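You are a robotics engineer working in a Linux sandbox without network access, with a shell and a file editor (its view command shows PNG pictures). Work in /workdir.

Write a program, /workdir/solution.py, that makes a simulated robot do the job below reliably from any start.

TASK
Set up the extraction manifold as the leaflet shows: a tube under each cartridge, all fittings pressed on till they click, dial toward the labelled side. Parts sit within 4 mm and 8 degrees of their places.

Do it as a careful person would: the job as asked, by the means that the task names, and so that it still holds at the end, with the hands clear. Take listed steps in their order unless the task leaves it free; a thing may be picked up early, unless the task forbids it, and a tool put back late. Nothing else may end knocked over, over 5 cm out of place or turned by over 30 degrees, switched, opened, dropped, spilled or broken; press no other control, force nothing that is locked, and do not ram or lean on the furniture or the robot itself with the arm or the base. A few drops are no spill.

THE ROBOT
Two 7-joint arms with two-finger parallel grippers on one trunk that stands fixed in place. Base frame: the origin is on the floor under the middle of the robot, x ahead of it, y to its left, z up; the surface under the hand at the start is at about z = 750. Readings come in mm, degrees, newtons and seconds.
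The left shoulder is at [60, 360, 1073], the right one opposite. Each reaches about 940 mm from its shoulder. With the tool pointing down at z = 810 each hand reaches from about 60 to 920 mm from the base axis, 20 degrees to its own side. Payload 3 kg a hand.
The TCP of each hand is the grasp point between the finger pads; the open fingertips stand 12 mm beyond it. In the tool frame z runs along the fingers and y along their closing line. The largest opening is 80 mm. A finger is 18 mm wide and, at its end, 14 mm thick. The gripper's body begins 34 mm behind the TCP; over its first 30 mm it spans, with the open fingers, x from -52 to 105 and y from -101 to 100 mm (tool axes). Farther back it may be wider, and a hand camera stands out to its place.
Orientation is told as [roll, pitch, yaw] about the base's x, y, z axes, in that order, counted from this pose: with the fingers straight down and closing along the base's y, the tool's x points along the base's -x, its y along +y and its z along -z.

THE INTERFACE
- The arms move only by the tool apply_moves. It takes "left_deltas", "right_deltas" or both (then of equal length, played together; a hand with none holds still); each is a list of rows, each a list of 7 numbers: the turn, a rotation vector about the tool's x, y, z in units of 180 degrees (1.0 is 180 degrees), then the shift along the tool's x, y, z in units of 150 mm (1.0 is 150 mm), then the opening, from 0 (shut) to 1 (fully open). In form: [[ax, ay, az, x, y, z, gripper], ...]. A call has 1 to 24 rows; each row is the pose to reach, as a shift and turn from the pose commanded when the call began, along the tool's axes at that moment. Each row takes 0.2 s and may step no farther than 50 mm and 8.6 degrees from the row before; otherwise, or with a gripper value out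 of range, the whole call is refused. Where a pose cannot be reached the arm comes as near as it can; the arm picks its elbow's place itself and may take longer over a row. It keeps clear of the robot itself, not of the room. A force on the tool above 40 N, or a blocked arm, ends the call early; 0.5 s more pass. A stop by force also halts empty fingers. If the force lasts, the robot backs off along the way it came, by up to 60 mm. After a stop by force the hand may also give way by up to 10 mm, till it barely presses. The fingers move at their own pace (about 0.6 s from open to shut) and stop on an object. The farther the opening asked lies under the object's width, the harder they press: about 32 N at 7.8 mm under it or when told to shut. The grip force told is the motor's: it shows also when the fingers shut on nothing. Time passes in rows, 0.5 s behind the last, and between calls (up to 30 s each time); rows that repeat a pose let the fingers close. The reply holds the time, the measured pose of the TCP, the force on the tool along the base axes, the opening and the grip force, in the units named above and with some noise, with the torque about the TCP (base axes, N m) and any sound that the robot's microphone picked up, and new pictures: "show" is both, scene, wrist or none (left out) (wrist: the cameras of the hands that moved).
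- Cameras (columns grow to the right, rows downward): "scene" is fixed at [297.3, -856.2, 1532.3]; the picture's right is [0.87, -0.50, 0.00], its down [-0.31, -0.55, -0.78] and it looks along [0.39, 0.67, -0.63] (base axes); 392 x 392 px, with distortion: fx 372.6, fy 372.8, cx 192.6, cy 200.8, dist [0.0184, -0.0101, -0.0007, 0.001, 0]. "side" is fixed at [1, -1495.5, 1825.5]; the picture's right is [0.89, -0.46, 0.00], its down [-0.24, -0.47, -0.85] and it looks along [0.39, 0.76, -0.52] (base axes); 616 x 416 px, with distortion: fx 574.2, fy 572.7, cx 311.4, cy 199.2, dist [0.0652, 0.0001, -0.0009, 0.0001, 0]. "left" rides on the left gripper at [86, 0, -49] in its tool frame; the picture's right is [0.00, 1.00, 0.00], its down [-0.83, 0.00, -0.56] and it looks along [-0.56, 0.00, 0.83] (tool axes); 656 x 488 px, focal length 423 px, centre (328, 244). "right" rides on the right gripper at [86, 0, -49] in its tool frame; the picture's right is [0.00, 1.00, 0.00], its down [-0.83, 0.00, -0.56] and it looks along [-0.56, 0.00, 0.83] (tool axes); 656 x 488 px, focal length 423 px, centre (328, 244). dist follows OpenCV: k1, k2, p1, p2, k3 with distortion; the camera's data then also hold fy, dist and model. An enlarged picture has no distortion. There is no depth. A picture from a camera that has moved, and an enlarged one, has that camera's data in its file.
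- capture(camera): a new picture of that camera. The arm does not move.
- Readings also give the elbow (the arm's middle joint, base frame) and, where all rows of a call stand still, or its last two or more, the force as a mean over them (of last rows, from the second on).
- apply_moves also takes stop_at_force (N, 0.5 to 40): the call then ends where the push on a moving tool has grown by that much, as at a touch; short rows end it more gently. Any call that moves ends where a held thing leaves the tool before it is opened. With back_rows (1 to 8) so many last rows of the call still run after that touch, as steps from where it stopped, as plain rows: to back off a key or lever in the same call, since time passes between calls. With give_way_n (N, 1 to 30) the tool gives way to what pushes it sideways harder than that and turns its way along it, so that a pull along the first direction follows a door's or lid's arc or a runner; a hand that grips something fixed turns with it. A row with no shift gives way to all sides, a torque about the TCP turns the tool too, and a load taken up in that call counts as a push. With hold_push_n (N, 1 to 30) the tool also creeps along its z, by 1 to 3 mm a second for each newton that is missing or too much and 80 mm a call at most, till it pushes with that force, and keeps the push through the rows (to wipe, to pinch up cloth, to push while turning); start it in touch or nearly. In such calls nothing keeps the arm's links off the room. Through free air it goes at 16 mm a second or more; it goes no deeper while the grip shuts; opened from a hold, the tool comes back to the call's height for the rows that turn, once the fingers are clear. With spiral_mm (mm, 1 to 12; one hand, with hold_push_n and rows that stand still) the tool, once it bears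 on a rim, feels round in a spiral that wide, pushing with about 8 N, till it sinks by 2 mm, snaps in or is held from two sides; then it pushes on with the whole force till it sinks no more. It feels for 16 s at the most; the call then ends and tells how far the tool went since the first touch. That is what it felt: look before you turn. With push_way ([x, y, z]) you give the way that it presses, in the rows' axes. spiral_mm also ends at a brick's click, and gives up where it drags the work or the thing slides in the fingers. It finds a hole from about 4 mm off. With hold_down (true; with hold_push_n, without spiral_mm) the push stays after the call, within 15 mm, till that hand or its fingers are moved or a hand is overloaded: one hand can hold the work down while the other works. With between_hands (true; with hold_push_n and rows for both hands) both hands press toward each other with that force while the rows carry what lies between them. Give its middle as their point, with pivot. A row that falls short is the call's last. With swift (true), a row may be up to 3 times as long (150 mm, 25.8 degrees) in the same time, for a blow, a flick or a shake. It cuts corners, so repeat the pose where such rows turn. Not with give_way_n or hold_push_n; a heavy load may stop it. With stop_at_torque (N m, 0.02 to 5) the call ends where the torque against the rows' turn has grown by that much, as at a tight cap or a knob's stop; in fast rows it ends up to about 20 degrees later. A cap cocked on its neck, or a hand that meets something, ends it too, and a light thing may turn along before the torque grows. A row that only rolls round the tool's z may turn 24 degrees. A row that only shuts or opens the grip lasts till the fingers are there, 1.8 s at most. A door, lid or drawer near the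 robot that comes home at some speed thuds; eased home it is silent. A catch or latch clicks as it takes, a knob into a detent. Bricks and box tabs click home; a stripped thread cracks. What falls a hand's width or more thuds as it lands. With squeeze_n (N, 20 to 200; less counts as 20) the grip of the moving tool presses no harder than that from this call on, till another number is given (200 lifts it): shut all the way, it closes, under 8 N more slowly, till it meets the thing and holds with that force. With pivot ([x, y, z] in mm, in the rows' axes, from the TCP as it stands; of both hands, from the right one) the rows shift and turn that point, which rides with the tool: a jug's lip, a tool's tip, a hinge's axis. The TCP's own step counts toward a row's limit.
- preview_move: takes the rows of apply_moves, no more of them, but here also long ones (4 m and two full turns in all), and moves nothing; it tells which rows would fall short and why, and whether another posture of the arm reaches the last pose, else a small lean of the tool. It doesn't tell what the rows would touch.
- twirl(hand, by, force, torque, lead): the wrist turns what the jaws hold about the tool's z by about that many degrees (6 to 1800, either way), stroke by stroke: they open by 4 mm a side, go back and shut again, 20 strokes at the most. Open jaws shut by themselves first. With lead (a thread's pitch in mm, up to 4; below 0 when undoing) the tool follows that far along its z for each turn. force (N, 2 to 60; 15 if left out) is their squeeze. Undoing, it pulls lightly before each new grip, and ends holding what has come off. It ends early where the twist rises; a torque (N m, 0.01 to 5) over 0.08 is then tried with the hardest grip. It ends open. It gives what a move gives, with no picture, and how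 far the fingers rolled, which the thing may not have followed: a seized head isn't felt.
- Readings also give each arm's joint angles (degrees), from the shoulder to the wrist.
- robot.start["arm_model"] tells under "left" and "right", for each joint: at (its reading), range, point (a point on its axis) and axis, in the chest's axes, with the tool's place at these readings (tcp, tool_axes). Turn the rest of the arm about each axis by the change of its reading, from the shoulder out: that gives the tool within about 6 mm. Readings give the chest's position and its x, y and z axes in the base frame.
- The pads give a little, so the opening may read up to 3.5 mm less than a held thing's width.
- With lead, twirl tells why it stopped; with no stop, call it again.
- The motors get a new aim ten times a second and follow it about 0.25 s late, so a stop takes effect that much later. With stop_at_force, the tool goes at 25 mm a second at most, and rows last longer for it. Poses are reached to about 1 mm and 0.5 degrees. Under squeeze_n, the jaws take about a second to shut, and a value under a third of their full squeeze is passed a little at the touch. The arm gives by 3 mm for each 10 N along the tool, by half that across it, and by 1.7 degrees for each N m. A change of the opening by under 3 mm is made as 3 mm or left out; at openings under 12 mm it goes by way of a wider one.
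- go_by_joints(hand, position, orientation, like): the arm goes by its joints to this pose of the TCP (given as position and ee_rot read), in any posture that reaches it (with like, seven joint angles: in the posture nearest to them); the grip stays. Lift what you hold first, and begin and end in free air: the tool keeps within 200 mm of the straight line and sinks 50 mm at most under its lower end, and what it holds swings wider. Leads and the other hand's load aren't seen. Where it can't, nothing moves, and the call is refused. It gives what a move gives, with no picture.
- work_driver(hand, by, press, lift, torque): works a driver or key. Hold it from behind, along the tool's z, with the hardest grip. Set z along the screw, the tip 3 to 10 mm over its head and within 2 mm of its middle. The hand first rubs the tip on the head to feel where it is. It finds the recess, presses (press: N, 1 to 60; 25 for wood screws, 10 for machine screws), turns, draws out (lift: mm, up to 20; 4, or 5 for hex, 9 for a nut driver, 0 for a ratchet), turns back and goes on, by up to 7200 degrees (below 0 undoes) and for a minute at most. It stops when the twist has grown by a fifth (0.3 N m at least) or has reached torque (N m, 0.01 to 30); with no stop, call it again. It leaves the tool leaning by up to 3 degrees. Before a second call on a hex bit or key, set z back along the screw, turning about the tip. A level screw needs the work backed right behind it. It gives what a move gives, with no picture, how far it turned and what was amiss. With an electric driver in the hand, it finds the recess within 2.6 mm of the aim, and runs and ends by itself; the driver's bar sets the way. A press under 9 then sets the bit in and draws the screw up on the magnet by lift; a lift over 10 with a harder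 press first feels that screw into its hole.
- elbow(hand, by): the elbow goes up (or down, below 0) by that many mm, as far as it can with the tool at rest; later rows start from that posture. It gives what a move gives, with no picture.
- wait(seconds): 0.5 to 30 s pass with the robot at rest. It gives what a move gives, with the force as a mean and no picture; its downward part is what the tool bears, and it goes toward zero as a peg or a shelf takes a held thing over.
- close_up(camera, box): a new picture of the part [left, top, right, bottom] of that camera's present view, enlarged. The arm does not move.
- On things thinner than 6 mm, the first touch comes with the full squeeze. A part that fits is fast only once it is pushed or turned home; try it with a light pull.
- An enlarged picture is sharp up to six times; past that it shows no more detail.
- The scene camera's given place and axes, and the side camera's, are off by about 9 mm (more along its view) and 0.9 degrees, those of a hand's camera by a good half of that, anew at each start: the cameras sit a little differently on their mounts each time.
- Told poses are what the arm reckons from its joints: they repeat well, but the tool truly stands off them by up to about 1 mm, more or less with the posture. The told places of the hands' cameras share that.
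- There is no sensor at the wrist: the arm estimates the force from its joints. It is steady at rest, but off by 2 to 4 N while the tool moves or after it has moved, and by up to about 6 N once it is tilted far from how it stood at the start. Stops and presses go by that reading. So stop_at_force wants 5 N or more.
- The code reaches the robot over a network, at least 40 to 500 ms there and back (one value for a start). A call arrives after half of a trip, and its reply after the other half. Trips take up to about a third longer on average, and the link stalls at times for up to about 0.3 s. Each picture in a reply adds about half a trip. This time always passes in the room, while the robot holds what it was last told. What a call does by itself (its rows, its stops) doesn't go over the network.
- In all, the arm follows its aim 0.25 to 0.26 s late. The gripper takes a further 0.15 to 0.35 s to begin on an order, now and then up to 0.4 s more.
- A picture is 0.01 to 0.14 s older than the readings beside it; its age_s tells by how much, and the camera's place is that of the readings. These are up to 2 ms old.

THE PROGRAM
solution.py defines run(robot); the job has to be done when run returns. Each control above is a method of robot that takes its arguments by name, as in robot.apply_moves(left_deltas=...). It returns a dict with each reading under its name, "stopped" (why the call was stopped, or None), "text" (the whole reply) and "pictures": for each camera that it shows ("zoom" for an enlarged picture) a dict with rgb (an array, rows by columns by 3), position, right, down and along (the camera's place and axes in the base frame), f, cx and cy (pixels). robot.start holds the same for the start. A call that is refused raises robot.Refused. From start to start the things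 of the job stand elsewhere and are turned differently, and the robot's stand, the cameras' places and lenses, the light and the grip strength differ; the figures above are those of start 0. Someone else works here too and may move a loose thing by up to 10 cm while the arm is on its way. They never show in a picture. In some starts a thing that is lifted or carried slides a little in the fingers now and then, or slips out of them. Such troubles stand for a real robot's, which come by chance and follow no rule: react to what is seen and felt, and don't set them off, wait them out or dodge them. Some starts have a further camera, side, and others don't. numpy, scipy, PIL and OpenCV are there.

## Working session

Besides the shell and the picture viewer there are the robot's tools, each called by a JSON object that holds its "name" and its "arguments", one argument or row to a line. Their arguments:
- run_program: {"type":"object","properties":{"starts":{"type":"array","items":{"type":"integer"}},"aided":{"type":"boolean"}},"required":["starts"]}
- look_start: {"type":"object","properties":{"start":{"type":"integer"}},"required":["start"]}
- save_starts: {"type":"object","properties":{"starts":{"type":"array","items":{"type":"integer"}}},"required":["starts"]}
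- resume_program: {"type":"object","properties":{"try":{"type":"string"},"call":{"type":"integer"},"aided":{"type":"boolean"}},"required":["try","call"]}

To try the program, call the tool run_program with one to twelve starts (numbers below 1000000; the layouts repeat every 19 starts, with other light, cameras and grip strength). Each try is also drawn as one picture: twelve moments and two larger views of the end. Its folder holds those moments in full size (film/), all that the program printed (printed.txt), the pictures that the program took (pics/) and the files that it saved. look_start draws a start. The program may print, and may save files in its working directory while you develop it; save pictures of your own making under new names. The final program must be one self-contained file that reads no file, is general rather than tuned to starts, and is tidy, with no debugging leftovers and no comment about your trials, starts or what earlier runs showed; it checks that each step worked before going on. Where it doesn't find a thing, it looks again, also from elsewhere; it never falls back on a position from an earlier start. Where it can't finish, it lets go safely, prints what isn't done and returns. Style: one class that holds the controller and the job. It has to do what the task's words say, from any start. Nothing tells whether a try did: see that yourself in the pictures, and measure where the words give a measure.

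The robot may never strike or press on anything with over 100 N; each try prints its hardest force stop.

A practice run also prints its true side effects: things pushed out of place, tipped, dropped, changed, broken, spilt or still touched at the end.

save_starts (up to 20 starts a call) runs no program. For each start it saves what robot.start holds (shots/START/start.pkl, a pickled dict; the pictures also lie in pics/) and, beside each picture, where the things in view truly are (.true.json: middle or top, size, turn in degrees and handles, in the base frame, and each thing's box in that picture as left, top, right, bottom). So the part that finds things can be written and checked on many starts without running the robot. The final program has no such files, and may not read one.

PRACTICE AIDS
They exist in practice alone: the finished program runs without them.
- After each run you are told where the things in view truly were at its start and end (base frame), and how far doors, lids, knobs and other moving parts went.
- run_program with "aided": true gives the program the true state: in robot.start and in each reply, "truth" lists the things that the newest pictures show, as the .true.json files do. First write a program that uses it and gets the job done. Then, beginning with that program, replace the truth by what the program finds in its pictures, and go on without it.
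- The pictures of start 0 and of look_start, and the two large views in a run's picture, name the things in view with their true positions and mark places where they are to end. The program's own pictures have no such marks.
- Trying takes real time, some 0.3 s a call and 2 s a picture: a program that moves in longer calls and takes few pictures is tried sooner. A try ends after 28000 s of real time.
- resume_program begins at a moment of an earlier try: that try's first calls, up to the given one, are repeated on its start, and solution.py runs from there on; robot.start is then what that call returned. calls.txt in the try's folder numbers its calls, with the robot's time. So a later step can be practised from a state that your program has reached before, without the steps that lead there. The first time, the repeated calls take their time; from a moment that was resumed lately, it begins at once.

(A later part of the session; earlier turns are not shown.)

```bash
cd /workdir; cat src/e_find.py src/f_plan.py
```

```text
    def refit(self, name, views, slack, least=CLEAR, reaches=(4, 2, 1.2, 1.2)):
        """Fits a known thing anew; tells whether it was seen."""
        kind = kind_of(name)
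        pose, score = best_fit(kind, spun(kind, self.pose(name)), views, self.shapes([name]), slack, reaches)
        if score >= least:
            self.note(name, pose, self.things[name][0])
        return score >= least

    def add(self, kind, pose, holder=None):
        names = (f'{kind} {number}' for number in itertools.count(1))
        name = next(name for name in names if name not in self.things) if kind in NEEDED else kind
        self.note(name, pose, holder)
        return name

    def forget(self, name):
        for other in self.held_by(name):
            self.forget(other)
        self.placed = {step: other for step, other in self.placed.items() if other != name}
        del self.things[name]

    def missing(self, kind):
        return sum(kind_of(name) == kind for name in self.things) < NEEDED.get(kind, 1)

    def within_work(self, pose):
        """Whether a place is on the part of the bench that the job takes up."""
        if 'rack' not in self.things:
            return 250 < pose[0, 3] < 1000 and abs(pose[1, 3]) < 800
        x, y, _ = carry(inv(self.pose('rack')), pose[:3, 3])
        return -220 < x < 215 and -850 < y < 420

    def accounted_for(self, view, pixel, colour):
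        """Whether a known thing, or the hand, shows that colour there."""
        solids = stack(view.hand + self.shapes())
        rays = at_height(view, pixel + 3 * np.array([[0, 0], [1, 0], [-1, 0], [0, 1], [0, -1]]), BENCH)
        met, _ = cast(solids, view.pose[:3, 3], rays)
        return (solids.colour[met[met >= 0]] == colour).any()

    def sightings(self, kind, views, stances, slack, shelf=None):
        """Yields fits of a shape to the patches of its colour, the likeliest first; with a shelf, to those on it."""
        marks, colour, guesses = (stances @ SHAPES[kind][0][2])[:, :3, 3], SHAPES[kind][0][0], []
        for view in views:
            for pixel, area in spots(view, NAMES[colour]):
                poses = stances.copy()
                poses[:, :3, 3] += at_height(view, pixel, marks[:, 2:]) - marks
                mark = poses[0] @ SHAPES[kind][0][2]
                if self.within_work(mark) and (not shelf or (np.abs(inv(shelf[2]) @ mark[:, 3])[:2] < shelf[3][:2] + 12).all()):
                    share = area / mark_areas(kind, poses, view)
                    alike = likeness(kind, poses, view) * (share > 0.25) * (share < 1.5)
                    guesses.append((alike.max(), view, pixel, poses[np.argsort(-alike)[:18 if kind == 'carrier' else 4]]))
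        for alike, view, pixel, poses in sorted(guesses, key=lambda guess: -guess[0]):
            if alike > 0.25 and not self.accounted_for(view, pixel, colour):
                pose, score = best_fit(kind, poses, [view], self.shapes(), slack, (7, 5, 3, 2))
                if score > 0.8 * SEEN:
                    yield *best_fit(kind, twins(kind, pose, 180), views, self.shapes(), slack, (5, 3, 1.5)), None

    def in_rack(self, kind, views):
        """Yields fits to what stands in the rack's free holes."""
        for seat in self.free_holes(kind, 360) if 'rack' in self.things else ():
            poses = np.array([self.pose('rack') @ seat @ frame(yaw=spin) for spin in range(0, 360, 360 if kind in ROUND else 45)])
            if max(likeness(kind, poses, view).max() for view in views) > 0.15:
                yield *best_fit(kind, poses, views, self.shapes(), SEATED, (3, 2)), 'rack'

    def lying(self, kind, views):
        """Yields fits to what lies on the bench, or has fallen on the rack or the lid."""
        shelves = [solid for name, part in (('rack', slice(3)), ('lid', slice(1, 2))) if name in self.things
                   for solid in moved(self.pose(name), SHAPES[name][part])]
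        for shelf in [None] + shelves:
            level = shelf[2][2, 3] + shelf[3][2] if shelf else BENCH
            stances = np.array([frame(z=level, yaw=yaw) @ stance for yaw in range(0, 360, 15) for stance in LYING[kind]])
            found = self.sightings(kind, views, stances, ASKEW if shelf else LOOSE, shelf)
            yield from itertools.islice(found, 4 if shelf else 3 + 3 * NEEDED[kind])

    def find(self, kind, fits):
        """Adds things of a kind until none is missing: clear fits at once, fair ones if none is better."""
        def take(pose, score, holder, least):
            vacant = room_around(pose @ SHAPES[kind][0][2], np.zeros((1, 4)), self.obstacles(), 2) >= 2
            if score >= least and self.missing(kind) and vacant:
                self.add(kind, pose, holder)

        fair = []
        for pose, score, holder in fits if self.missing(kind) else ():
            fair.append((pose, score * 0.8 ** sum(gap(pose, other)[0] < 40 for other in self.doubted), holder))
            take(*fair[-1], SURE)
            if not self.missing(kind):
                break
        for each in sorted(fair, key=lambda each: -each[1]):
            take(*each, SEEN)

    def find_standing(self, kind, views, stances):
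        found = self.sightings('filled rack' if kind == 'rack' else kind, views, np.array(stances), UPRIGHT)
        self.find(kind, itertools.islice(found, 6))

    def find_stack(self, views):
        """Finds the tank anew by the topmost big thing in it. Till it shows elsewhere, it counts as where it was."""
        top = [name for name in ('tank', 'carrier', 'lid') if name in self.things and self.base(name) == 'tank'][-1]
        pose, score = fit(top, self.pose(top), views, self.shapes([top]), UPRIGHT)
        if score < SURE:
            known, self.things = self.things, {name: self.things[name] for name in self.things if self.base(name) != 'tank'}
            self.find_standing(top, views, [frame(z=pose[2, 3], yaw=yaw) for yaw in range(-45, 46, 3)])
            found, self.things = self.things.get(top), known
            pose = found[1] if found else pose if score >= SEEN else self.pose(top)
        self.shift(top, pose)

    def find_at_seat(self, views):
        """Looks whether the next step's thing is at its seat already: home, or else to be taken again."""
        number, (kind, host, seat, depth) = self.next_step()
        goal = self.pose(host) @ seat
        leans = [frame(z=depth - 1, pitch=pitch, roll=roll) for pitch, roll in itertools.product((0, -15, 15), repeat=2)]
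        pose, score = best_fit(kind, goal @ np.array([frame(), *leans]), views, self.shapes(), ASKEW, (7, 5, 3, 1.5))
        if score >= CLEAR and upright(pose):
            home = norm(pose[:3, 3] - goal[:3, 3]) < 5 and (kind not in FITTINGS or self.clicked == number)
            if home:
                self.placed[number] = self.add(kind, goal, host)
            else:
                self.add(kind, pose)

    def find_all(self, views):
        """Looks for each thing where it was last, and for what is missing everywhere."""
        if 'rack' in self.things:
            self.refit('rack', views, UPRIGHT, SEEN, (18, 10, 5, 2, 1.2))
        if 'tank' in self.things:
            self.find_stack(views)
        for name in self.held_by(None) + self.held_by('rack'):
            if name not in ('rack', 'tank') and not self.refit(name, views, SEATED if upright(self.pose(name)) else LOOSE):
                self.forget(name)
        if 'tank' in self.things and self.missing(self.next_step()[1][0]):
            self.find_at_seat(views)
        for kind, stances in STANDING.items():
            self.find_standing(kind, views, stances)
        for kind in NEEDED:
            self.find(kind, itertools.chain(self.in_rack(kind, views), self.lying(kind, views)))


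    # ---- planning

    def feasible(self, hand, tools, costs, openings, solids, lift, ways=0):
        """Yields those tool poses that the open hand can come to, go their way from and rise from, the likeliest first.

        Each comes as its index, its cost, and that cost with the want of room round the hand added.
        """
        arm, openings, ways = self.arms[hand], np.broadcast_to(openings, len(tools)), np.broadcast_to(ways, (len(tools), 3))
        joints, reached = postures(arm, tools)
        failures = sum(norm((tools - spent)[:, :3] * [40, 40, 40, 1], axis=(1, 2)) < 15 for spent in self.spent)
        reached, costs = reached & (failures < 2), costs + 1.5 * failures
        for nearby in (tools @ frame(z=-60), raised(tools, lift + 15)) if reached.any() else ():
            reached[reached] &= nearest_postures(arm, nearby[reached], joints[reached])[1] if reached.any() else False
        costs, places = np.where(reached, costs + strain(arm, joints), np.inf), chain(arm, joints)[0]
        for k in np.argsort(costs)[:np.isfinite(costs).sum()]:
            room, back = 9, -tools[k, :3, 2]
            for shift in (0 * back, 20 * back, 60 * back, (0, 0, 15), (0, 0, lift + 15), ways[k])[:5 + ways[k].any()]:
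                if room >= 2.5:
                    room = room_at(frame(*shift) @ tools[k], places[k] + shift, hand_balls(openings[k]), solids, room)
            if room >= 2.5:
                yield k, costs[k], costs[k] + ((9 - room) / 6.5) ** 2

    def grips(self, hand, name, start, to_stand, lift):
        """The grips by which the hand can take a thing at `start`, or the one that it has, with their costs."""
        kind, (holder, held), usable = kind_of(name), self.things[name], {}
        if holder in HANDS:  # to be stood up, its tip must be in the camera's sight
            fit_for_it = holder == hand and not (to_stand and held[0, 2] > 0.5)
            return [(grip(inv(held), self.state[hand + '_opening'] + 1, 0), 0)] if fit_for_it else []
        ways = standing_grips(kind) if upright(start) else lying_grips(kind, start, to_stand)
        found = self.feasible(hand, np.array([start @ way.take for way in ways]), np.array([way.cost for way in ways]),
                              [way.opening for way in ways], self.obstacles([name]), lift)
        for k, _, cost in sorted(found, key=lambda each: each[2]):
            alike = ways[k].held[2] if kind in ROUND else ways[k].held  # a round thing can be turned as need be
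            usable.setdefault((alike.round(2) + 0).tobytes(), (ways[k], cost + 0.2 * (hand != self.working)))
        return list(usable.values())

    def transfer(self, name, start, host, seats, depth, costs=0, act=None, ways=0):
        """The best hand and grip that take a thing from `start` to one of the seats on the host, if any do."""
        solids, best = self.obstacles([name]), None
        goals, costs = self.pose(host) @ np.array(seats), np.broadcast_to(costs, len(seats))
        ways = np.broadcast_to(ways, (len(seats), 3))
        lift = RACK_DEPTH.get(kind_of(name), 10) if self.things[name][0] == 'rack' else 10
        for hand in HANDS:
            usable = self.grips(hand, name, start, upright(goals[0]), lift)
            pairs = list(itertools.product(usable[:1000 // len(goals) + 3], range(len(goals))))
            if not pairs:
                continue
            found = self.feasible(hand, np.array([goals[goal] @ way.held for (way, _), goal in pairs]),
                                  np.array([cost + costs[goal] for (_, cost), goal in pairs]),
                                  [round(way.width) + PLAY for (way, _), _ in pairs], solids, depth,
                                  [ways[goal] for _, goal in pairs])
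            for tried, (k, least, cost) in enumerate(found):
                if best and least + tried / 100 >= best.cost:
                    break
                if not best or cost < best.cost:
                    (way, _), goal = pairs[k]
                    best = SimpleNamespace(name=name, hand=hand, grip=way, host=host, seat=seats[goal],
                                           depth=depth, lift=lift, cost=cost, act=act or self.put, way=ways[goal])
        return best

    def to_seat(self, name, start, step):
        """The move that does a step of the leaflet."""
        kind, host, seat, depth = step
        spins = range(0, 360, 15 if kind in ROUND else 360)
        if upright(start) and kind_of(name) == kind:
            return self.transfer(name, start, host, [seat @ frame(yaw=spin) for spin in spins], depth)

    def free_holes(self, kind, step=15):
        taken = [self.things[other][1][:2, 3] for other in self.held_by('rack')]
        return np.array([seat @ frame(yaw=spin) for seat in RACK_SEATS.get(kind, ()) for spin in range(0, 360, step)
                         if all(norm(seat[:2, 3] - place) > 12 for place in taken)]).reshape(-1, 4, 4)

    def to_rack(self, name, start, _):
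        """The move that stands a thing in a free hole of the rack, as near to the tank as may be."""
        holder, now = self.things[name]
        seats = self.free_holes(kind_of(name))
        seats = seats[seats[:, 1, 3] < (now[1, 3] - 20 if holder == 'rack' else np.inf)]
        if len(seats):
            return self.transfer(name, start, 'rack', seats, RACK_DEPTH[kind_of(name)], seats[:, 1, 3] / 100)

    def cost_among(self, things, name, start, step):
        """What a step would cost if these were the things."""
        known, self.things = self.things, things
        move, self.things = self.to_seat(name, start, step), known
        return move.cost if move else np.inf

    def turned(self, name, start, step, things=None):
        """The move that turns a thing in its hole, all or part of the way, so that it can be taken as the step needs it."""
        kind, rack = kind_of(name), self.pose('rack')
        if self.things[name][0] != 'rack' or kind in ROUND:
            return None
        hole = min(RACK_SEATS[kind], key=lambda seat: gap(rack @ seat, start)[0])
        seats = [hole @ frame(yaw=spin) for spin in range(0, 360, 30)]
        costs = [self.cost_among(things or self.things, name, rack @ seat, step) for seat in seats]
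        holds = [{(hand, way.held.tobytes()) for hand in HANDS for way, _ in self.grips(hand, name, rack @ seat, True, 10)}
                 for seat in seats]
        for _ in range(2):
            costs = [min([cost] + [later + 10 for later, theirs in zip(costs, holds) if mine & theirs])
                     for cost, mine in zip(costs, holds)]
        move = self.transfer(name, start, 'rack', seats, RACK_DEPTH[kind], costs)
        return move if move and gap(rack @ move.seat, start)[1] > 10 else None

    def to_bench(self, name, start, _):
        """The move that lays a lying thing down elsewhere, where it can be taken for standing up."""
        kind, solids, rack = kind_of(name), self.obstacles([name]), self.pose('rack')
        if self.things[name][0] in HANDS:
            start = self.taken_at @ self.things[name][1]
        if upright(start) or kind not in LYING:
            return None
        flat = min((frame(yaw=heading(start[:3, 2])) @ stance for stance in LYING[kind]), key=lambda pose: gap(pose, start)[1])
        if kind != 'gauge':
            flat = flat @ frame(yaw=heading((inv(flat) @ start)[:3, 0]))
        flat[:2, 3] -= (flat @ SHAPES[kind][0][2])[:2, 3]
        body, way = cover(SHAPES[kind], 10, -1), lying_grips(kind, raised(flat, BENCH), True)[0]
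        spots = (frame(-80, y, 0, yaw) @ flat for y in range(-270, 300, 45) for yaw in range(0, 360, 30))
        seats = np.array([seat for seat in spots if room_around(rack @ seat, body, solids, 25) >= 25]).reshape(-1, 4, 4)
        holes, costs = self.free_holes(kind), np.full(len(seats), np.inf)
        for hand in HANDS if len(seats) and len(holes) else ():
            standing = self.feasible(hand, rack @ holes @ way.held, holes[:, 1, 3] / 200, way.opening, solids, 10)
            for _, _, later in itertools.islice(standing, 1):
                for k, _, cost in self.feasible(hand, rack @ seats @ way.take, np.abs(seats[:, 1, 3]) / 500, way.opening, solids, 10):
                    costs[k] = min(costs[k], cost + later)
        if np.isfinite(costs).any():
            return self.transfer(name, start, 'rack', seats[np.isfinite(costs)], 0, costs[np.isfinite(costs)])

    def swept(self, name, start, _):
        """The move that pushes a lying thing toward the open, with a tube or a cartridge for a stick."""
        def cramped(point):
            room = room_around(frame(*point[:2], BENCH + 6), np.array([[0, 0, 0, -1e-6]]), solids, 60)
            return 60 - room + max(0, carry(inv(rack), point)[0] + 60)

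        sticks = [other for other in self.held_by(self.working) or self.held_by('rack') if kind_of(other) in STICKS]
        if upright(start) or not sticks or self.things[name][0]:
            return None
        solids, rack, pushes = self.obstacles([name]), self.pose('rack'), []
        shaft = np.array([[0, 0, height, 8.0] for height in range(12, 80, 6)])
        now = cramped(carry(start, (0, 0, GRIP[kind_of(name)][3] / 2)))
        for begin, way, outcome in strokes(kind_of(name), start):
            room = min(room_around(frame(*way * share) @ begin, shaft, solids, 6) for share in np.linspace(0, 1, 7))
            if room >= 2 and cramped(outcome) < now - 4:
                pushes.append((cramped(outcome) / 8 - room / 4, begin, way))
        pushes = [(cost, inv(rack) @ begin @ frame(yaw=spin), way)
                  for cost, begin, way in sorted(pushes, key=lambda push: push[0])[:8] for spin in range(0, 360, 30)]
        for stick in sorted(sticks, key=lambda other: (STICKS.index(kind_of(other)), -self.pose(other)[1, 3])) if pushes else ():
            costs, seats, ways = zip(*pushes)
            move = self.transfer(stick, self.pose(stick), 'rack', seats, 0, costs, functools.partial(self.sweep, name), ways)
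            if move:
                return move

    def near_tank(self):
        """Where the tank is to stand: as it does, or up to 4 cm nearer, so that the gauge's socket is within reach."""
        socket = carry(self.pose('tank'), (37, 0, 0))[:2]
        inward = min((carry(arm.chest, arm.point[0])[:2] - socket for arm in self.arms.values()), key=norm)
        return frame(*unit(inward) * np.clip(norm(inward) - REACH, 0, 40) * (not self.drawn)) @ self.pose('tank')

    def choose(self, names, step):
        """The best move for one of these things: the step itself, a stop on the way, or clearing a neighbour away."""
        nearby = [name for name in self.held_by(None) if name not in names and not upright(self.pose(name))
                  and any(gap(self.pose(name), self.pose(other))[0] < 200 and not upright(self.pose(other)) for other in names)]
        for these, how in ((names, self.to_seat), (names, self.to_rack), (names, self.turned), (names, self.to_bench),
                           (names, self.swept), (nearby, self.to_rack), (nearby, self.to_bench)):
            for name in these:
                move = how(name, self.pose(name), step)
                if move:
                    return move

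    def make_room(self, step):
        """Before the tank is built on: the move that clears away what lies beside it, or that draws it nearer."""
        place = self.near_tank()
        walls = stack(moved(place, SHAPES['tank']))
        move = self.choose([name for name in self.held_by(None) if not upright(self.pose(name))
                            and room_around(self.pose(name), cover(SHAPES[kind_of(name)], 10, -1), walls, 65) < 65], step)
        if not move and gap(place, self.pose('tank'))[0] > 5:
            return self.transfer('tank', self.pose('tank'), 'rack', [inv(self.pose('rack')) @ place], 0, act=self.draw)
        return move

    def gauge_turned(self):
        """Before the lid is in the way: the move that turns the gauge, if it couldn't be taken beside the whole manifold."""
        for name in (name for name in self.held_by('rack') if kind_of(name) == 'gauge'):
            later = {other: self.things[other] for other in ('rack', 'tank', name)}
            for number, (kind, host, seat, _) in enumerate(STEPS[:-1]):
                later[f'{kind} {number}' if kind in NEEDED else kind] = host if host in STANDING else f'stopcock {host}', seat
            if self.cost_among(later, name, self.pose(name), STEPS[-1]) > 3:
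                return self.turned(name, self.pose(name), STEPS[-1], later)

    def plan(self, step):
        """The next move toward a step. What the hand holds comes first, and one stick is kept while it may be needed."""
        kind, held = step[0], self.held_by(self.working)
        if 'rack' not in self.things or 'tank' not in self.things:
            raise RuntimeError('the rack and the tank are not both to be seen')
        wanted = sorted((name for name in self.held_by(None) + self.held_by('rack') if kind_of(name) == kind),
                        key=lambda name: gap(self.pose(name), self.pose('tank'))[0])
        lying = [name for name in wanted if not upright(self.pose(name))]
        move = self.make_room(step) if kind == 'carrier' else self.gauge_turned() if kind == 'lid' else None
        if lying and kind in STICKS and len(wanted) - len(lying) + len(held) < 2:
            move = self.choose(lying, step)
        move = move or self.choose(held if kind in map(kind_of, held) else wanted, step)
        if held and not (move and move.name in held):
            move = self.choose(held, step)
        if not move:
            raise RuntimeError(f'no {kind} can be reached' if wanted or held else f'no {kind} is to be seen')
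        return move
```

```bash
cd /workdir; cat src/g_work.py; cat mk.sh; cat dev/x_hook.py; cat lg.sh; cat vv.py
```

```text
    # ---- handling

    def close_look(self, hand, name, more=()):
        return self.look(hand, np.vstack([skin(moved(self.pose(name), SHAPES[kind_of(name)]), 50), *more]))

    def check_tank(self, hand):
        """Only the label and the barb tell where the glass is, and they show best from the front."""
        self.travel(hand, self.pose('tank') @ looking((-190, 70, 190), (-47, 45, 20), 0))
        if not self.refit('tank', [self.close_look(hand, 'tank')], UPRIGHT):
            raise RuntimeError('the tank is not where it was')

    def check_at_rest(self, hand, name):
        """Looks closely where a thing stands or lies."""
        kind, pose = kind_of(name), self.pose(name)
        if upright(pose):
            seen = self.refit(name, [self.close_look(hand, name)], SEATED if kind in NEEDED else UPRIGHT)
        else:
            poses = twins(kind, pose)
            view = self.close_look(hand, name, [carry(each, [(0, 0, 0), (0, 0, GRIP[kind][3])]) for each in poses])
            found, score = best_fit(kind, poses, [view], self.shapes([name]), LOOSE * [1, 1, 0.2, 0.5, 0.5, 1], (6, 4, 2, 1.2, 1.2))
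            self.note(name, found)
            seen = score >= CLEAR
        if not seen:
            self.doubted.append(pose)
            self.forget(name)
            raise RuntimeError(f'the {kind} is not where it should be')

    def check_in_jaws(self, hand, name, view):
        """Looks how a thing sits in the jaws; it may have slid or turned between the pads."""
        kind, tool, others = kind_of(name), self.pose(hand), self.shapes([name])
        pose, score = best_fit(kind, spun(kind, self.pose(name)), [view], others, IN_JAWS, (4, 2, 1.2, 1.2), tool)
        if score < FIRM:
            slid = [tool @ frame(x, 0, z, pitch=pitch) @ self.things[name][1]
                    for x in (0, -6, 6) for z in (3, -3, 9) for pitch in (0, -15, 15, -30, 30, -45, 45)]
            other, _ = best_fit(kind, slid, [view], others, SLID, (5, 3, 2), tool)
            other, better = best_fit(kind, spun(kind, other), [view], others, SLID, (4, 2, 1.2, 1.2), tool)
            if better > score + 0.1:
                pose, score = other, better
        if score < SEEN:
            raise RuntimeError(f'the {kind} is not seen in the jaws')
        self.note(name, pose, hand)

    def take(self, move):
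        """Takes hold of the thing; tells False, with nothing touched, if it lies otherwise than was thought."""
        name, hand, way = move.name, move.hand, move.grip
        if hand != self.working:
            self.park(self.working)
        self.working, self.opening[hand] = hand, way.opening
        if 'tank' in (name, move.host):
            self.check_tank(hand)
        planned = self.pose(name) @ way.take
        self.attempt = planned
        self.travel(hand, planned @ frame(z=-60))
        if name != 'tank':
            self.check_at_rest(hand, name)
        tool = self.pose(name) @ way.take
        if np.any(np.greater(gap(tool, planned), (4, 8))):
            return False
        tool = frame(*tool[:2, 3], planned[2, 3], untwist(tool @ inv(planned))[5]) @ frame(*-planned[:3, 3]) @ planned
        if (self.move(hand, tool @ frame(z=-25), 20) or self.move(hand, tool, 8, stop_at_force=10)
                or (inv(tool) @ self.pose(hand))[2, 3] < -3):
            self.move(hand, tool @ frame(z=-60))
            raise RuntimeError(f'the hand met something on its way to the {kind_of(name)}')
        off = untwist(inv(self.pose(hand)) @ self.pose(name) @ way.take)
        if not -4 < self.set_jaws(hand, 0) - way.width < 2.5:
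            self.set_jaws(hand, way.opening)
            self.move(hand, tool @ frame(z=-60))
            raise RuntimeError(f'the {kind_of(name)} was missed')
        self.things[name], self.taken_at = (hand, twist(off * [1, 0, 1, 0, 1, 0]) @ inv(way.held)), tool
        return True

    def holding(self, move, seat, height):
        """The tool pose that holds the thing so high over its seat."""
        return raised(seat, height) @ inv(self.things[move.name][1])

    def aim(self, move):
        """Brings the thing just over the mouth, looking from two heights; gives its seat, or None if the thing has slid."""
        name, hand, host = move.name, move.hand, move.host
        seat, views = self.pose(host) @ move.seat, []
        mouth = frame(*raised(seat, move.depth)[:3, 3])
        self.attempt = self.holding(move, seat, 0)
        for height in (45 if move.depth and host == 'rack' else 18, 4) if move.depth else (18,):
            if views:
                self.move(hand, self.holding(move, seat, move.depth + height), 15)
            else:
                self.travel(hand, self.holding(move, seat, move.depth + height), move.lift)
            views.append(self.close_look(hand, name, [carry(mouth, list(itertools.product((-15, 15), (-35, 35), [0])))]))
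            self.check_in_jaws(hand, name, views[-1])
            if np.any(np.greater(gap(inv(self.things[name][1]), move.grip.held), (4, 5))):
                return None
            views[-1].hand += moved(self.pose(name), SHAPES[kind_of(name)])
            if move.depth and host not in ('tank', 'carrier'):
                pose, score = fit(kind_of(host), self.pose(host), views, self.shapes([name, host]), NEAR_MOUTH, axes=mouth)
                if score >= SEEN:
                    seat = pose @ move.seat
                elif host != 'rack':
                    raise RuntimeError(f'the {kind_of(host)} is not where it was')
        if move.depth and host != 'rack':
            self.shift(host, frame(*(seat - self.pose(host) @ move.seat)[:2, 3]) @ self.pose(host))
        return seat

    def ease(self, hand):
        """Takes back the push that the arm, like a spring, still holds."""
        if self.state[hand + '_ft_force'][2] > 4:
            self.move(hand, raised(self.pose(hand), 0.3 * self.state[hand + '_ft_force'][2]))

    def insert(self, move, seat):
        """Lowers the thing into its seat; if it bears on the rim, it feels round for the way in. Tells if it is home."""
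        def height():
            return self.pose(move.name)[2, 3] - seat[2, 3]

        def lower(to, **options):
            self.move(hand, raised(self.pose(hand), to - height()), 8, **options)

        hand = move.hand
        if not move.depth:
            self.move(hand, self.holding(move, seat, -1.5), 8, stop_at_force=8)
            return True
        self.move(hand, self.holding(move, seat, move.depth - 4), 5)
        if height() > move.depth - 2:
            self.ease(hand)
            self.play({hand: [self.pose(hand)] * 4}, hold_push_n=8, spiral_mm=4, push_way=(-self.pose(hand)[2, :3]).tolist())
            self.ease(hand)
        if height() > 10:
            lower(3, stop_at_force=12)
        lower(max(height() - 6, -1))
        return height() < 3

    def press(self, move, seat):
        """Pushes a fitting straight home, harder at a second go. Tells if it has clicked."""
        for force in (24, 34):
            self.play({move.hand: [self.holding(move, seat, height) for height in np.linspace(move.depth + 2, -18, 24)]},
                      stop_at_force=force)
            if any(sound in self.state.get('heard', '') for sound in ('snap', 'click')):
                self.clicked = self.next_step()[0]
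                return True
            self.move(move.hand, self.holding(move, seat, move.depth + 2), 8)
        return False

    def let_go(self, hand):
        self.ease(hand)
        self.set_jaws(hand, min(80, round(self.state[hand + '_opening']) + PLAY + 1))
        self.move(hand, raised(self.pose(hand), 45), 20)

    def put(self, move):
        """Brings the held thing to its seat and lets go; tells False, still holding it, if it has slid in the jaws."""
        name, hand, seat = move.name, move.hand, self.aim(move)
        if seat is None:
            return False
        if not (self.press if move.host != 'rack' and kind_of(name) in FITTINGS else self.insert)(move, seat):
            self.move(hand, self.holding(move, seat, move.depth + 15))
            raise RuntimeError(f'the {kind_of(name)} does not go in')
        self.things[name] = move.host, move.seat
        self.let_go(hand)
        self.check_at_rest(hand, name)
        return True

    def sweep(self, name, move):
        """Pushes a lying thing along the bench with the held stick, and looks where it has got to."""
        hand, seat = move.hand, self.aim(move)
        if seat is None:
            return
        begin, there = self.holding(move, seat, 0), self.pose(name)[:3, 3] + move.way / 2
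        self.spent.append(begin)
        if not self.move(hand, begin, 8, stop_at_force=6):
            self.move(hand, frame(*move.way) @ begin, 8, stop_at_force=6)
            self.move(hand, frame(*unit(move.way) * -4) @ self.pose(hand))
        self.move(hand, raised(self.pose(hand), 45), 20)
        self.forget(name)
        self.travel(hand, looking(there + (-90, 75, 270), there + (0, 75, 0)))
        self.find(kind_of(name), self.lying(kind_of(name), [self.look(hand)]))
        if name not in self.things:
            raise RuntimeError(f'the {kind_of(name)} is out of sight')

    def draw(self, move):
        """Slides the tank along the bench, its front wall lifted a little."""
        hand, start = move.hand, self.pose(move.hand)
        goal = frame(*(self.pose('rack') @ move.seat - self.pose('tank'))[:2, 3]) @ start
        self.play({hand: [raised(start, 3), *glide(raised(start, 3), raised(goal, 3), 4, 6), goal]})
        self.note('tank', frame(*(self.pose(hand) - start)[:2, 3]) @ inv(self.pose(hand) @ inv(start)) @ self.pose('tank'))
        self.drawn = True
        self.let_go(hand)

    # ---- the whole job

    def survey(self):
        self.opening = dict.fromkeys(HANDS, 80)
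        views = self.overview()
        for hand in () if self.surveys else HANDS:
            self.mount[hand] = camera_mount(views[hand])
        self.surveys += 1
        self.find_all([view for pair in zip(*views.values()) for view in pair])
        self.park('left' if self.working == 'right' else 'right')

    def set_down(self, hand, name):
        """Sets a thing down by feel, however it sits in the jaws: a big one where it was taken, a small one in the open."""
        tool, solids = self.taken_at, self.obstacles()
        if kind_of(name) in NEEDED:
            spots = [self.pose('rack') @ frame(-85, y, 14) @ DOWN for y in range(-300, 300, 20)]
            costs = [-room_around(spot, np.array([[0, 0, -60, 0]]), solids, 70) / 10 for spot in spots]
            tool = spots[next(self.feasible(hand, np.array(spots), np.array(costs), 30, solids, 100), [15])[0]]
        self.travel(hand, raised(tool, 110), 15)
        self.move(hand, tool, 8, stop_at_force=6)
        self.forget(name)
        self.let_go(hand)

    def free_hand(self):
        """Puts away what the hand holds, in the rack if that can be done."""
        hand = self.working
        for name in self.held_by(hand):
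            if self.set_jaws(hand, 0) < 5:
                self.forget(name)
                continue
            move, self.in_trouble = None if self.in_trouble == name else self.to_rack(name, self.pose(name), None), name
            if not (move and self.put(move)):
                self.set_down(hand, name)
        self.in_trouble = None
        if self.surveys:
            self.travel(hand, PARKING[hand], 30)

    def do_step(self):
        """Makes moves until the next step is done."""
        number, step = self.next_step()
        for _ in range(MOST_MOVES):
            move = self.plan(step)
            if (self.held_by(move.hand) or self.take(move)) and move.act(move) and move.host != 'rack':
                self.placed[number] = move.name
                return
        raise RuntimeError(f'no way was found to bring a {step[0]} to its place')

    def build(self):
        """Goes through the steps. After a setback it frees the hand and looks the bench over again."""
        setbacks = collections.Counter()
        while len(self.placed) < len(STEPS):
            try:
                self.free_hand()
                self.survey()
                while len(self.placed) < len(STEPS):
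                    self.do_step()
            except (RuntimeError, self.robot.Refused) as trouble:
                self.report(trouble)
                self.spent += [] if self.attempt is None else [self.attempt]
                self.attempt = None
                setbacks[len(self.placed)] += 1
                if setbacks[len(self.placed)] > MOST_SETBACKS:
                    return

    def report(self, trouble):
        print(f'Setback: {trouble}.')

    def finish(self):
        """Leaves the hands empty and clear, and tells what isn't done."""
        for _ in range(3):
            try:
                self.free_hand()
                break
            except (RuntimeError, self.robot.Refused) as trouble:
                self.report(trouble)
        left = collections.Counter(kind for step, (kind, *_) in enumerate(STEPS) if step not in self.placed)
        print('Not in place: ' + ', '.join(f'{number} x {kind}' for kind, number in left.items()) if left else 'The manifold is set up.')


def run(robot):
    job = ManifoldJob(robot)
    job.build()
    job.finish()
#!/bin/bash
# mk.sh [state.pkl] : development build
cd /workdir; cat src/*.py dev/${HOOK:-x_hook.py} > solution.py
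python - "$1" <<'P'
import sys,base64,zlib
f=sys.argv[1]
open('/workdir/solution.py','a').write('RESUME = %r\n'%(base64.b64encode(zlib.compress(open(f,'rb').read())).decode() if f else ''))
P
python -m py_compile solution.py

# ================= development hook
import sys, pickle, base64, zlib, time, traceback
from PIL import Image
np.set_printoptions(suppress=True, precision=1, linewidth=200)
DEV = SimpleNamespace(calls=0, pics=0, job=None, move=0, quiet=False, skip=False, troubles=0, most=5, watch=0)
_print = print
def print(*a):
    _print(*a, file=open('log.txt', 'a'))
    if str(a[0]).startswith(('DONE', 'FAILED', 'TROUBLE')): _print(*a)
def _tl(T):
    y, p, r = Rotation.from_matrix((T @ DOWN)[:3, :3]).as_euler('ZYX', degrees=True)
    return '%.0f/%.0f' % (y, p) + ('r%.0f' % r if abs(r) > 3 else '')
class Spy:
    def __init__(self, robot):
        self.robot, self.start, self.Refused = robot, robot.start, robot.Refused
    def __getattr__(self, what):
        def call(**kw):
            try: r = getattr(self.robot, what)(**kw)
            except self.Refused as e:
                print('      refused', what, str(e)[:100], np.array(kw.get('like', 0))); raise
            DEV.calls += 1
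            if what in ('capture', 'close_up', 'preview_move'): return r
            hand = kw.get('hand') or ('left' if 'left_deltas' in kw else 'right')
            opts = {k: v for k, v in kw.items() if 'deltas' not in k and k not in ('hand', 'position', 'orientation', 'like')}
            extra = {k: v for k, v in r.items() if not k.startswith(('left', 'right', 'chest', 'stopped')) and k not in ('pictures', 'text', 'time_s', 'stopped', 'truth')}
            if DEV.watch and what == 'go_by_joints' or DEV.watch > 1:
                Image.fromarray(self.robot.close_up(camera='scene', box=[96, 96, 330, 330])['pictures']['zoom']['rgb']).save('w%03d.jpg' % DEV.calls)
            if what == 'go_by_joints': print('      joints', np.array(r[hand + '_joint angles']), 'asked', np.array(kw['like']))
            if abs(r[hand + '_ft_force'][2]) > 3.9: extra['T'] = r[hand + '_torque']
            print('   #%d t%.0f %s %s n%d %s p%s F%s o%.1f g%.0f %s %s' % (DEV.calls, r['time_s'], hand[0], what[:5], len(kw.get(hand + '_deltas', ())), opts or '', np.array(r[hand + '_position']),
                  np.array(r[hand + '_ft_force']), r[hand + '_opening'], r[hand + '_grip_force'], (r['stopped'] or '').replace('the force on the tool changed by as much as was asked', 'FORCE').replace('; the commanded pose is now the measured one', '')[:150], extra or ''))
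            if 'hold_push_n' in kw or 'click' in r['text'] or 'thud' in r['text']: print('TEXT', repr([l for l in r['text'].split('\n') if not l.startswith(('left', 'right', 'chest', 'time_s'))]))
            return r
        return call
_fit = fit
def fit(kind, pose, views, others, slack, reaches=(4, 2, 1.2, 1.2), axes=None):
    p, sc = _fit(kind, pose, views, others, slack, reaches, axes)
    record(kind, pose, p, sc, views, others, slack, reaches, axes)
    return p, sc
def record(kind, pose, p, sc, views, others, slack, reaches=(4, 2, 1.2, 1.2), axes=None):
    if hasattr(views[-1], 'fits') and not DEV.quiet:
        views = views[-1:]
        views[0].fits.append(dict(kind=kind, before=pose, pose=p, score=sc, others=others, slack=slack, reaches=reaches, axes=axes))
        print('  fit v%d %s %.2f d%s r%s' % (views[0].number, kind, sc, p[:3, 3] - pose[:3, 3], untwist(p @ inv(pose))[3:]))
        pickle.dump({k: v for k, v in vars(views[0]).items() if k not in ('image', 'rgb')}, open('v%03d.pkl' % views[0].number, 'wb'))
_best_fit = best_fit
def best_fit(kind, poses, *how):
    DEV.quiet = True
    p, sc = _best_fit(kind, poses, *how)
    DEV.quiet = False
    record(kind, poses[0], p, sc, *how)
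    return p, sc
def report(self, trouble):
    print('TROUBLE step %d call %d' % (len(self.placed), DEV.calls), str(trouble)[:110])
    DEV.troubles += 1
    if DEV.troubles > DEV.most: raise KeyboardInterrupt('too many')
ManifoldJob.report = report
_survey = ManifoldJob.survey
def survey(self):
    if DEV.skip: return
    _survey(self)
    print('  found', {k: sum(kind_of(n) == k for n in self.things) for k in [*NEEDED, *STANDING]})
ManifoldJob.survey = survey
_free = ManifoldJob.free_hand
def free_hand(self):
    if not DEV.skip: _free(self)
ManifoldJob.free_hand = free_hand
_overview = ManifoldJob.overview
def overview(self):
    views = _overview(self)
    if self.surveys:
        pickle.dump(({h: [SimpleNamespace(**{k: x for k, x in vars(v).items() if k != 'image'}) for v in views[h]] for h in HANDS},
                     {k: v for k, v in vars(self).items() if k not in ('robot', 'state')}, {k: v for k, v in self.state.items() if k != 'pictures'}), open('survey%04d.pkl' % DEV.calls, 'wb'))
    return views
ManifoldJob.overview = overview
_look = ManifoldJob.look
def look(self, hand, points=None):
    v = _look(self, hand, points)
    if points is not None:
        v.fits, v.number, v.white, v.tool = [], DEV.calls, self.white[hand], self.pose(hand)
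        Image.fromarray(v.rgb).save('v%03d.jpg' % v.number, quality=95, subsampling=0)
    return v
ManifoldJob.look = look
_plan = ManifoldJob.plan
def plan(self, step):
    DEV.skip = False
    st = {k: v for k, v in vars(self).items() if k not in ('robot', 'state')}
    pickle.dump((DEV.calls, st), open('state%04d.pkl' % DEV.calls, 'wb'))
    m = _plan(self, step)
    print('MOVE call %d t%.0f step %d: %s %s %s>%s to %s %s cost %.1f %s' % (DEV.calls, self.state['time_s'], len(self.placed), m.name, m.hand, _tl(self.pose(m.name) @ m.grip.take),
          _tl(self.pose(m.host) @ m.seat @ m.grip.held), m.host, m.seat[:3, 3], m.cost, m.way if m.way.any() else ''))
    return m
ManifoldJob.plan = plan
def run(robot):
    job = DEV.job = ManifoldJob(Spy(robot)) if not RESUME else ManifoldJob.__new__(ManifoldJob)
    try:
        if RESUME:
            DEV.calls, st = pickle.loads(zlib.decompress(base64.b64decode(RESUME)))
            vars(job).update(st, robot=Spy(robot), state=robot.start)
            DEV.skip = True
        job.build()
        job.finish()
        print('DONE' if len(job.placed) == len(STEPS) else 'FAILED gave up step %d' % len(job.placed), 't%.0f' % job.state['time_s'])
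    except BaseException as e:
        print('FAILED step', len(job.placed), repr(e)[:200], '' if isinstance(e, KeyboardInterrupt) else traceback.format_exc().splitlines()[-6:-1])
#!/bin/bash
# lg.sh run from to : log lines between two call numbers
awk -v a=$2 -v b=$3 '{ if (match($0,/#[0-9]+/)) n=substr($0,RSTART+1,RLENGTH-1)+0; else if ($1=="MOVE") n=$3+0; if (n>=a && n<=b) print }' /workdir/runs/$1/log.txt | sed -e "s/; the commanded pose now lies on the row's line, as far along as the tool got//; s/{'swift': True}/sw/; s/'stop_at_force': /F/; s/ (right hand)//; s/ (left hand)//; s/, 'push_way': \[[^]]*\]//; s/  */ /g; s/ apply//" | grep -v '^TEXT' | cut -c1-${W:-170}
exec(open('/workdir/dev/off.py').read())
ims=[]
for a in sys.argv[1:]:
    if not a.rstrip('r').isdigit(): run=a; continue
    v=getv(run,int(a.rstrip('r'))); im=np.ascontiguousarray(v.rgb[::-1,::-1]) if a.endswith('r') else over(v)
    cv2.putText(im,run[-7:]+' '+a,(5,18),0,0.6,(255,0,255),2); ims.append(cv2.resize(im,(656,488) if len(sys.argv)<8 else (480,357),interpolation=cv2.INTER_AREA))
sheet(ims,2 if len(ims)<5 else 3)
```

```bash
cd /workdir; cat dev/off.py; cat t21.py; ls runs; ls runs/019; cat t66.py
```

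```text
import pickle,time,sys,glob,json,os,re
from PIL import Image
import numpy as np
np.set_printoptions(suppress=True,precision=2,linewidth=200)
exec(''.join(open(f).read() for f in sorted(glob.glob('/workdir/src/*.py'))))
def show(p):
    if p is None: return 'None'
    z=p[:3,2]; return '%6.1f %6.1f %6.1f lean %5.1f to %6.1f  x-axis %6.1f/%5.1f'%(*p[:3,3],np.degrees(np.arccos(np.clip(z[2],-1,1))),heading(z),heading(p[:3,0]),np.degrees(np.arcsin(np.clip(p[2,0],-1,1))))
def load(s,recal=False):
    views,st,last,m=pickle.load(open(f'/workdir/dev/sv{s}.pkl','rb'))
    job=ManifoldJob(SimpleNamespace(start=st)); job.state=last
    for h in HANDS:
        job.white[h]=np.median(views[h][0].rgb.reshape(-1,3),0)+1
        for v in views[h]: v.image=balanced(v.rgb,job.white[h])
        if recal: m[h]=camera_mount(views[h])
        job.mount[h]=m[h]
    if recal:
        pickle.dump(({h:[SimpleNamespace(**{k:x for k,x in vars(v).items() if k not in('image','tints','classes')}) for v in views[h]] for h in HANDS},st,last,m),open(f'/workdir/dev/sv{s}.pkl','wb'))
    return job,[v for p in zip(views['left'],views['right']) for v in p]
def draw(job,v,names=None,sc=1):
    im=cv2.resize(v.rgb,None,fx=sc,fy=sc,interpolation=cv2.INTER_CUBIC)
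    for n in names or job.things:
        P,N,ch=outline(kind_of(n),job.pose(n),v,v.hand+job.shapes([n]))
        for u,c in zip(project(v,P),ch): cv2.circle(im,tuple(np.round(((u+.5)*sc-.5)*8).astype(int).tolist()),6,(255,0,255) if c.any() else (255,255,0),-1,cv2.LINE_AA,3)
    return im[::-1,::-1]
def sheet(ims,cols,out='/workdir/v.png'):
    ims=list(ims)
    while len(ims)%cols: ims.append(ims[0]*0)
    Image.fromarray(np.vstack([np.hstack(ims[i:i+cols]) for i in range(0,len(ims),cols)])).save(out)
def truth(s):
    return [t for t in json.load(open(f'/workdir/shots/{s%19}/pics/000_scene.true.json'))['things']]
def detail(kind,pose,v,others,reach=1,size=(490,365),pad=12):
    P,N,ch=outline(kind,pose,v,v.hand+others)
    if not len(P): return np.zeros((size[1],size[0],3),np.uint8)
    sh,cl,px=edge_shifts(v,P,N,ch,reach)
    U=project(v,P); U2=project(v,P+sh[:,None]*N)
    lo,hi=U.min(0)-pad,U.max(0)+pad; sc=min(size[0]/(hi-lo)[0],size[1]/(hi-lo)[1]); o=(lo+hi)/2-np.array(size)/2/sc
    im=cv2.warpAffine(v.rgb,np.array([[sc,0,-o[0]*sc],[0,sc,-o[1]*sc]]),size,flags=cv2.INTER_CUBIC)
    for u,u2,c,k in zip(U,U2,cl,ch):
        col=(0,255,0) if c>0.3 else (255,255,0) if c>0.1 else (255,0,0)
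        a,b=[tuple(np.round((w-o)*sc*8).astype(int).tolist()) for w in (u,u2)]
        cv2.line(im,a,b,col,1,cv2.LINE_AA,3); cv2.circle(im,a,12 if k.any() else 6,col,-1,cv2.LINE_AA,3)
    return np.ascontiguousarray(im[::-1,::-1])
KN={'glass manifold tank':('tank',(0,11.5,61)),'white tube carrier':('carrier',(0,0,51)),'white manifold lid':('lid',(0,0,21)),'amber test tube':('tube',(0,0,50)),'blue stopcock':('stopcock',(-4,0,18.5)),'green sorbent cartridge':('cartridge',(0,0,38.2))}
def getv(run,n):
    d=glob.glob(f'/workdir/runs/{run}')[0]
    v=SimpleNamespace(**pickle.load(open(f'{d}/v{n:03d}.pkl','rb'))); v.rgb=np.array(Image.open(f'{d}/v{n:03d}.jpg')); v.image=balanced(v.rgb,v.white); return v
def over(v,fits=None,key='pose'):
    im=v.rgb.copy()
    for f in fits or v.fits:
        P,N,ch=outline(f['kind'],f[key],v,v.hand+f['others'])
        if not len(P): continue
        sh,cl,px=edge_shifts(v,P,N,ch,1.5)
        for u,u2,c,k in zip(project(v,P),project(v,P+sh[:,None]*N),cl,ch):
            col=(0,255,0) if c>0.3 else (255,255,0) if c>0.1 else (255,0,0)
            a,b=[tuple(np.round(w*8).astype(int).tolist()) for w in (u,u2)]
            cv2.line(im,a,b,col,1,cv2.LINE_AA,3); cv2.circle(im,a,10 if k.any() else 5,col,-1,cv2.LINE_AA,3)
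    return np.ascontiguousarray(im[::-1,::-1])
def tl(T):
    y,p,r=Rotation.from_matrix((T@DOWN)[:3,:3]).as_euler('ZYX',degrees=True); return '%.0f/%.0f'%(y,p)+('r%.0f'%r if abs(r)>8 else '')
def mk(s):
    job=ManifoldJob(SimpleNamespace(start=pickle.load(open(f'/workdir/dev/sv{s}.pkl','rb'))[1])); job.things=pickle.load(open(f'/workdir/dev/th{s}.pkl','rb')); return job
def built(s,upto):
    job=mk(s)
    for step in range(upto):
        kind,host,seat,depth=STEPS[step]; host=job.placed.get(host,host)
        n=[n for n in job.things if kind_of(n)==kind and n not in job.placed.values()][0]
        job.things[n]=(host,seat); job.placed[step]=n
    return job
def why(job,name,tool,opening):
    o=[]
    for h in HANDS:
        j,r=postures(job.arms[h],tool[None]); o.append('%s%d'%(h[0],r[0]))
    for gi,g in enumerate(hand_balls(opening)):
        for n in job.things:
            if n==name: continue
            r=room_around(tool,g,stack(moved(job.pose(n),SHAPES[kind_of(n)])),9)
            rb=room_around(tool,g,stack(moved(frame(5000),SHAPES['plug'])),9)
            if r<4 and r<rb: o.append('g%d:%s %.1f'%(gi,n,r))
        if rb<4: o.append('g%d:bench %.1f'%(gi,rb))
    return tl(tool)+' '+' '.join(o)
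def resurvey(f):
    views,st,state=pickle.load(open(f,'rb'))
    job=ManifoldJob.__new__(ManifoldJob); vars(job).update(dict(doubted=[],clicked=None),**st,state=state)
    for h in HANDS:
        for v in views[h]: v.image=balanced(v.rgb,job.white[h])
    return job,[v for p in zip(views['left'],views['right']) for v in p]
def count(job,k): return sum(kind_of(n)==k for n in job.things)
exec(open('/workdir/dev/off.py').read())
def tl(T):
    y,p,r=Rotation.from_matrix((T@DOWN)[:3,:3]).as_euler('ZYX',degrees=True); return '%.0f/%.0f'%(y,p)+('r%.0f'%r if abs(r)>8 else '')
def dry(job,verbose):
    out=[]; rng=np.random.default_rng(0)
    while len(job.placed)<len(STEPS) and len(out)<70:
        step=len(job.placed)
        kind,host,seat,depth=STEPS[step]
        host=job.placed.get(host,host)
        try: m=job.plan((kind,host,seat,depth))
        except RuntimeError as e:
            if job.held_by(job.working): out.append('FAIL held '+str(e)); break
            left=[n for n in job.things if kind_of(n)==kind and n not in job.placed.values()]
            out.append('FAIL '+str(e)+' '+show(inv(job.pose('rack'))@job.pose(left[0]))[:42])
            job.things[left[0]]=(host,seat); job.placed[step]=left[0]; continue
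        a=job.pose(m.name)@m.grip.take; b=job.pose(m.host)@m.seat@m.grip.held; job.working=m.hand; tag=''
        if m.way.any():
            n=m.act.args[0]; job.things[m.name]=(m.hand,inv(m.grip.held)); job.spent.append(b)
            y,p,r=Rotation.from_matrix((b@DOWN)[:3,:3]).as_euler('ZYX',degrees=True)
            job.state=dict(job.state); job.state[m.hand+'_position']=raised(b,100)[:3,3]; job.state[m.hand+'_ee_rot']=[r,p,y]; job.state[m.hand+'_opening']=m.grip.width-1
            p=job.pose(n); o=min(strokes(kind_of(n),p),key=lambda e:norm(e[0][:3,3]-(job.pose('rack')@m.seat)[:3,3])+norm(e[1]-m.way))[2]
            job.note(n,frame(*(o-carry(p,(0,0,GRIP[kind_of(n)][3]/2)))[:2])@p); tag=' PUSH %s %.0f,%.0f'%(n[:2],*m.way[:2])
        elif m.name=='tank': tag=' DRAW %.0f'%gap(job.pose('tank'),job.pose('rack')@m.seat)[0]; job.note('tank',job.pose('rack')@m.seat); job.drawn=True
        elif not m.depth: job.note(m.name,job.pose('rack')@m.seat)
        else: job.things[m.name]=(m.host,m.seat)
        fin=m.host!='rack'
        if fin: job.placed[step]=m.name
        out.append('%s%s %s %s>%s%s %.1f%s'%(m.name[:2],m.name[-1] if m.name[-1].isdigit() else '',m.hand[0].upper(),tl(a),tl(b),'' if fin else ' @%.0f,%.0f'%tuple(m.seat[:2,3]),m.cost,tag))
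    return len(out),' | '.join(out if verbose else [o for o in out if any(k in o for k in('FAIL','PUSH','DRAW','ga1')) or float(o.split()[-1])>4])
if __name__=='__main__':
  for s in map(int,sys.argv[1:]):
    job=ManifoldJob(SimpleNamespace(start=pickle.load(open(f'dev/sv{s}.pkl','rb'))[1])); job.things=pickle.load(open(f'dev/th{s}.pkl','rb'))
    t0=time.time(); r=dry(job,len(sys.argv)<4)
    print(s,'rack %.0f,%.0f'%tuple(job.pose('rack')[:2,3]),'t %.0f'%(time.time()-t0),*r,flush=True)
002_start0
003_start0
004_start4
005_start4
006_start4
007_start4
008_start0
008_start1
008_start4
009_start0
009_start1
009_start10
009_start11
009_start2
009_start3
009_start4
009_start5
009_start6
009_start7
009_start8
009_start9
010_start12
010_start13
010_start14
010_start15
010_start16
010_start17
010_start18
011_start4
011_start5
011_start6
012_start4
012_start5
012_start6
013_start4
013_start5
014_start4
014_start5
014_start7
015_start3
015_start4
015_start5
015_start6
016_start4
017_start0
017_start1
017_start10
017_start12
017_start14
017_start4
017_start5
017_start7
018_start0
019_start100
019_start101
019_start102
019_start103
019_start104
019_start105
019_start106
019_start107
019_start108
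019_start109
019_start114
019_start115
020_start106
exec(open('/workdir/dev/off.py').read())
# jumps of things between consecutive plan states, other than the moved one
for d in sorted(glob.glob('runs/'+sys.argv[1]+'*')):
    log=open(d+'/log.txt').read().split('\n'); tr=[(int(l.split()[4]),l) for l in log if l.startswith('TROUBLE')]
    S=[pickle.load(open(f,'rb')) for f in sorted(glob.glob(d+'/state*.pkl'))]
    def marks(st):
        j=ManifoldJob.__new__(ManifoldJob); vars(j).update(st); out=[]
        for n in j.things:
            if j.base(n) in j.things and j.things[j.base(n)][0] not in HANDS: out.append((n,(j.pose(n)@SHAPES[kind_of(n)][0][2])[:3,3],j.pose(n)))
        return out
    for c,l in tr:
        a=[s for s in S if s[0]<c]; b=[s for s in S if s[0]>c]
        if not a or not b: continue
        A,B=marks(a[-1][1]),marks(b[0][1])
        f=lambda X,Y:['%s(%.0f,%.0f,%.0f h%.0f)'%(n,*p,heading(P[:3,2]) if not upright(P) else heading(P[:3,0])) for n,p,P in X if min([norm(p-q) for m,q,_ in Y if kind_of(m)==kind_of(n)]+[999])>6]
        print(d[-3:],l[8:60],'|',*f(A,B)[:4],'->',*f(B,A)[:4])ls: cannot access 'runs/019': No such file or directory
```

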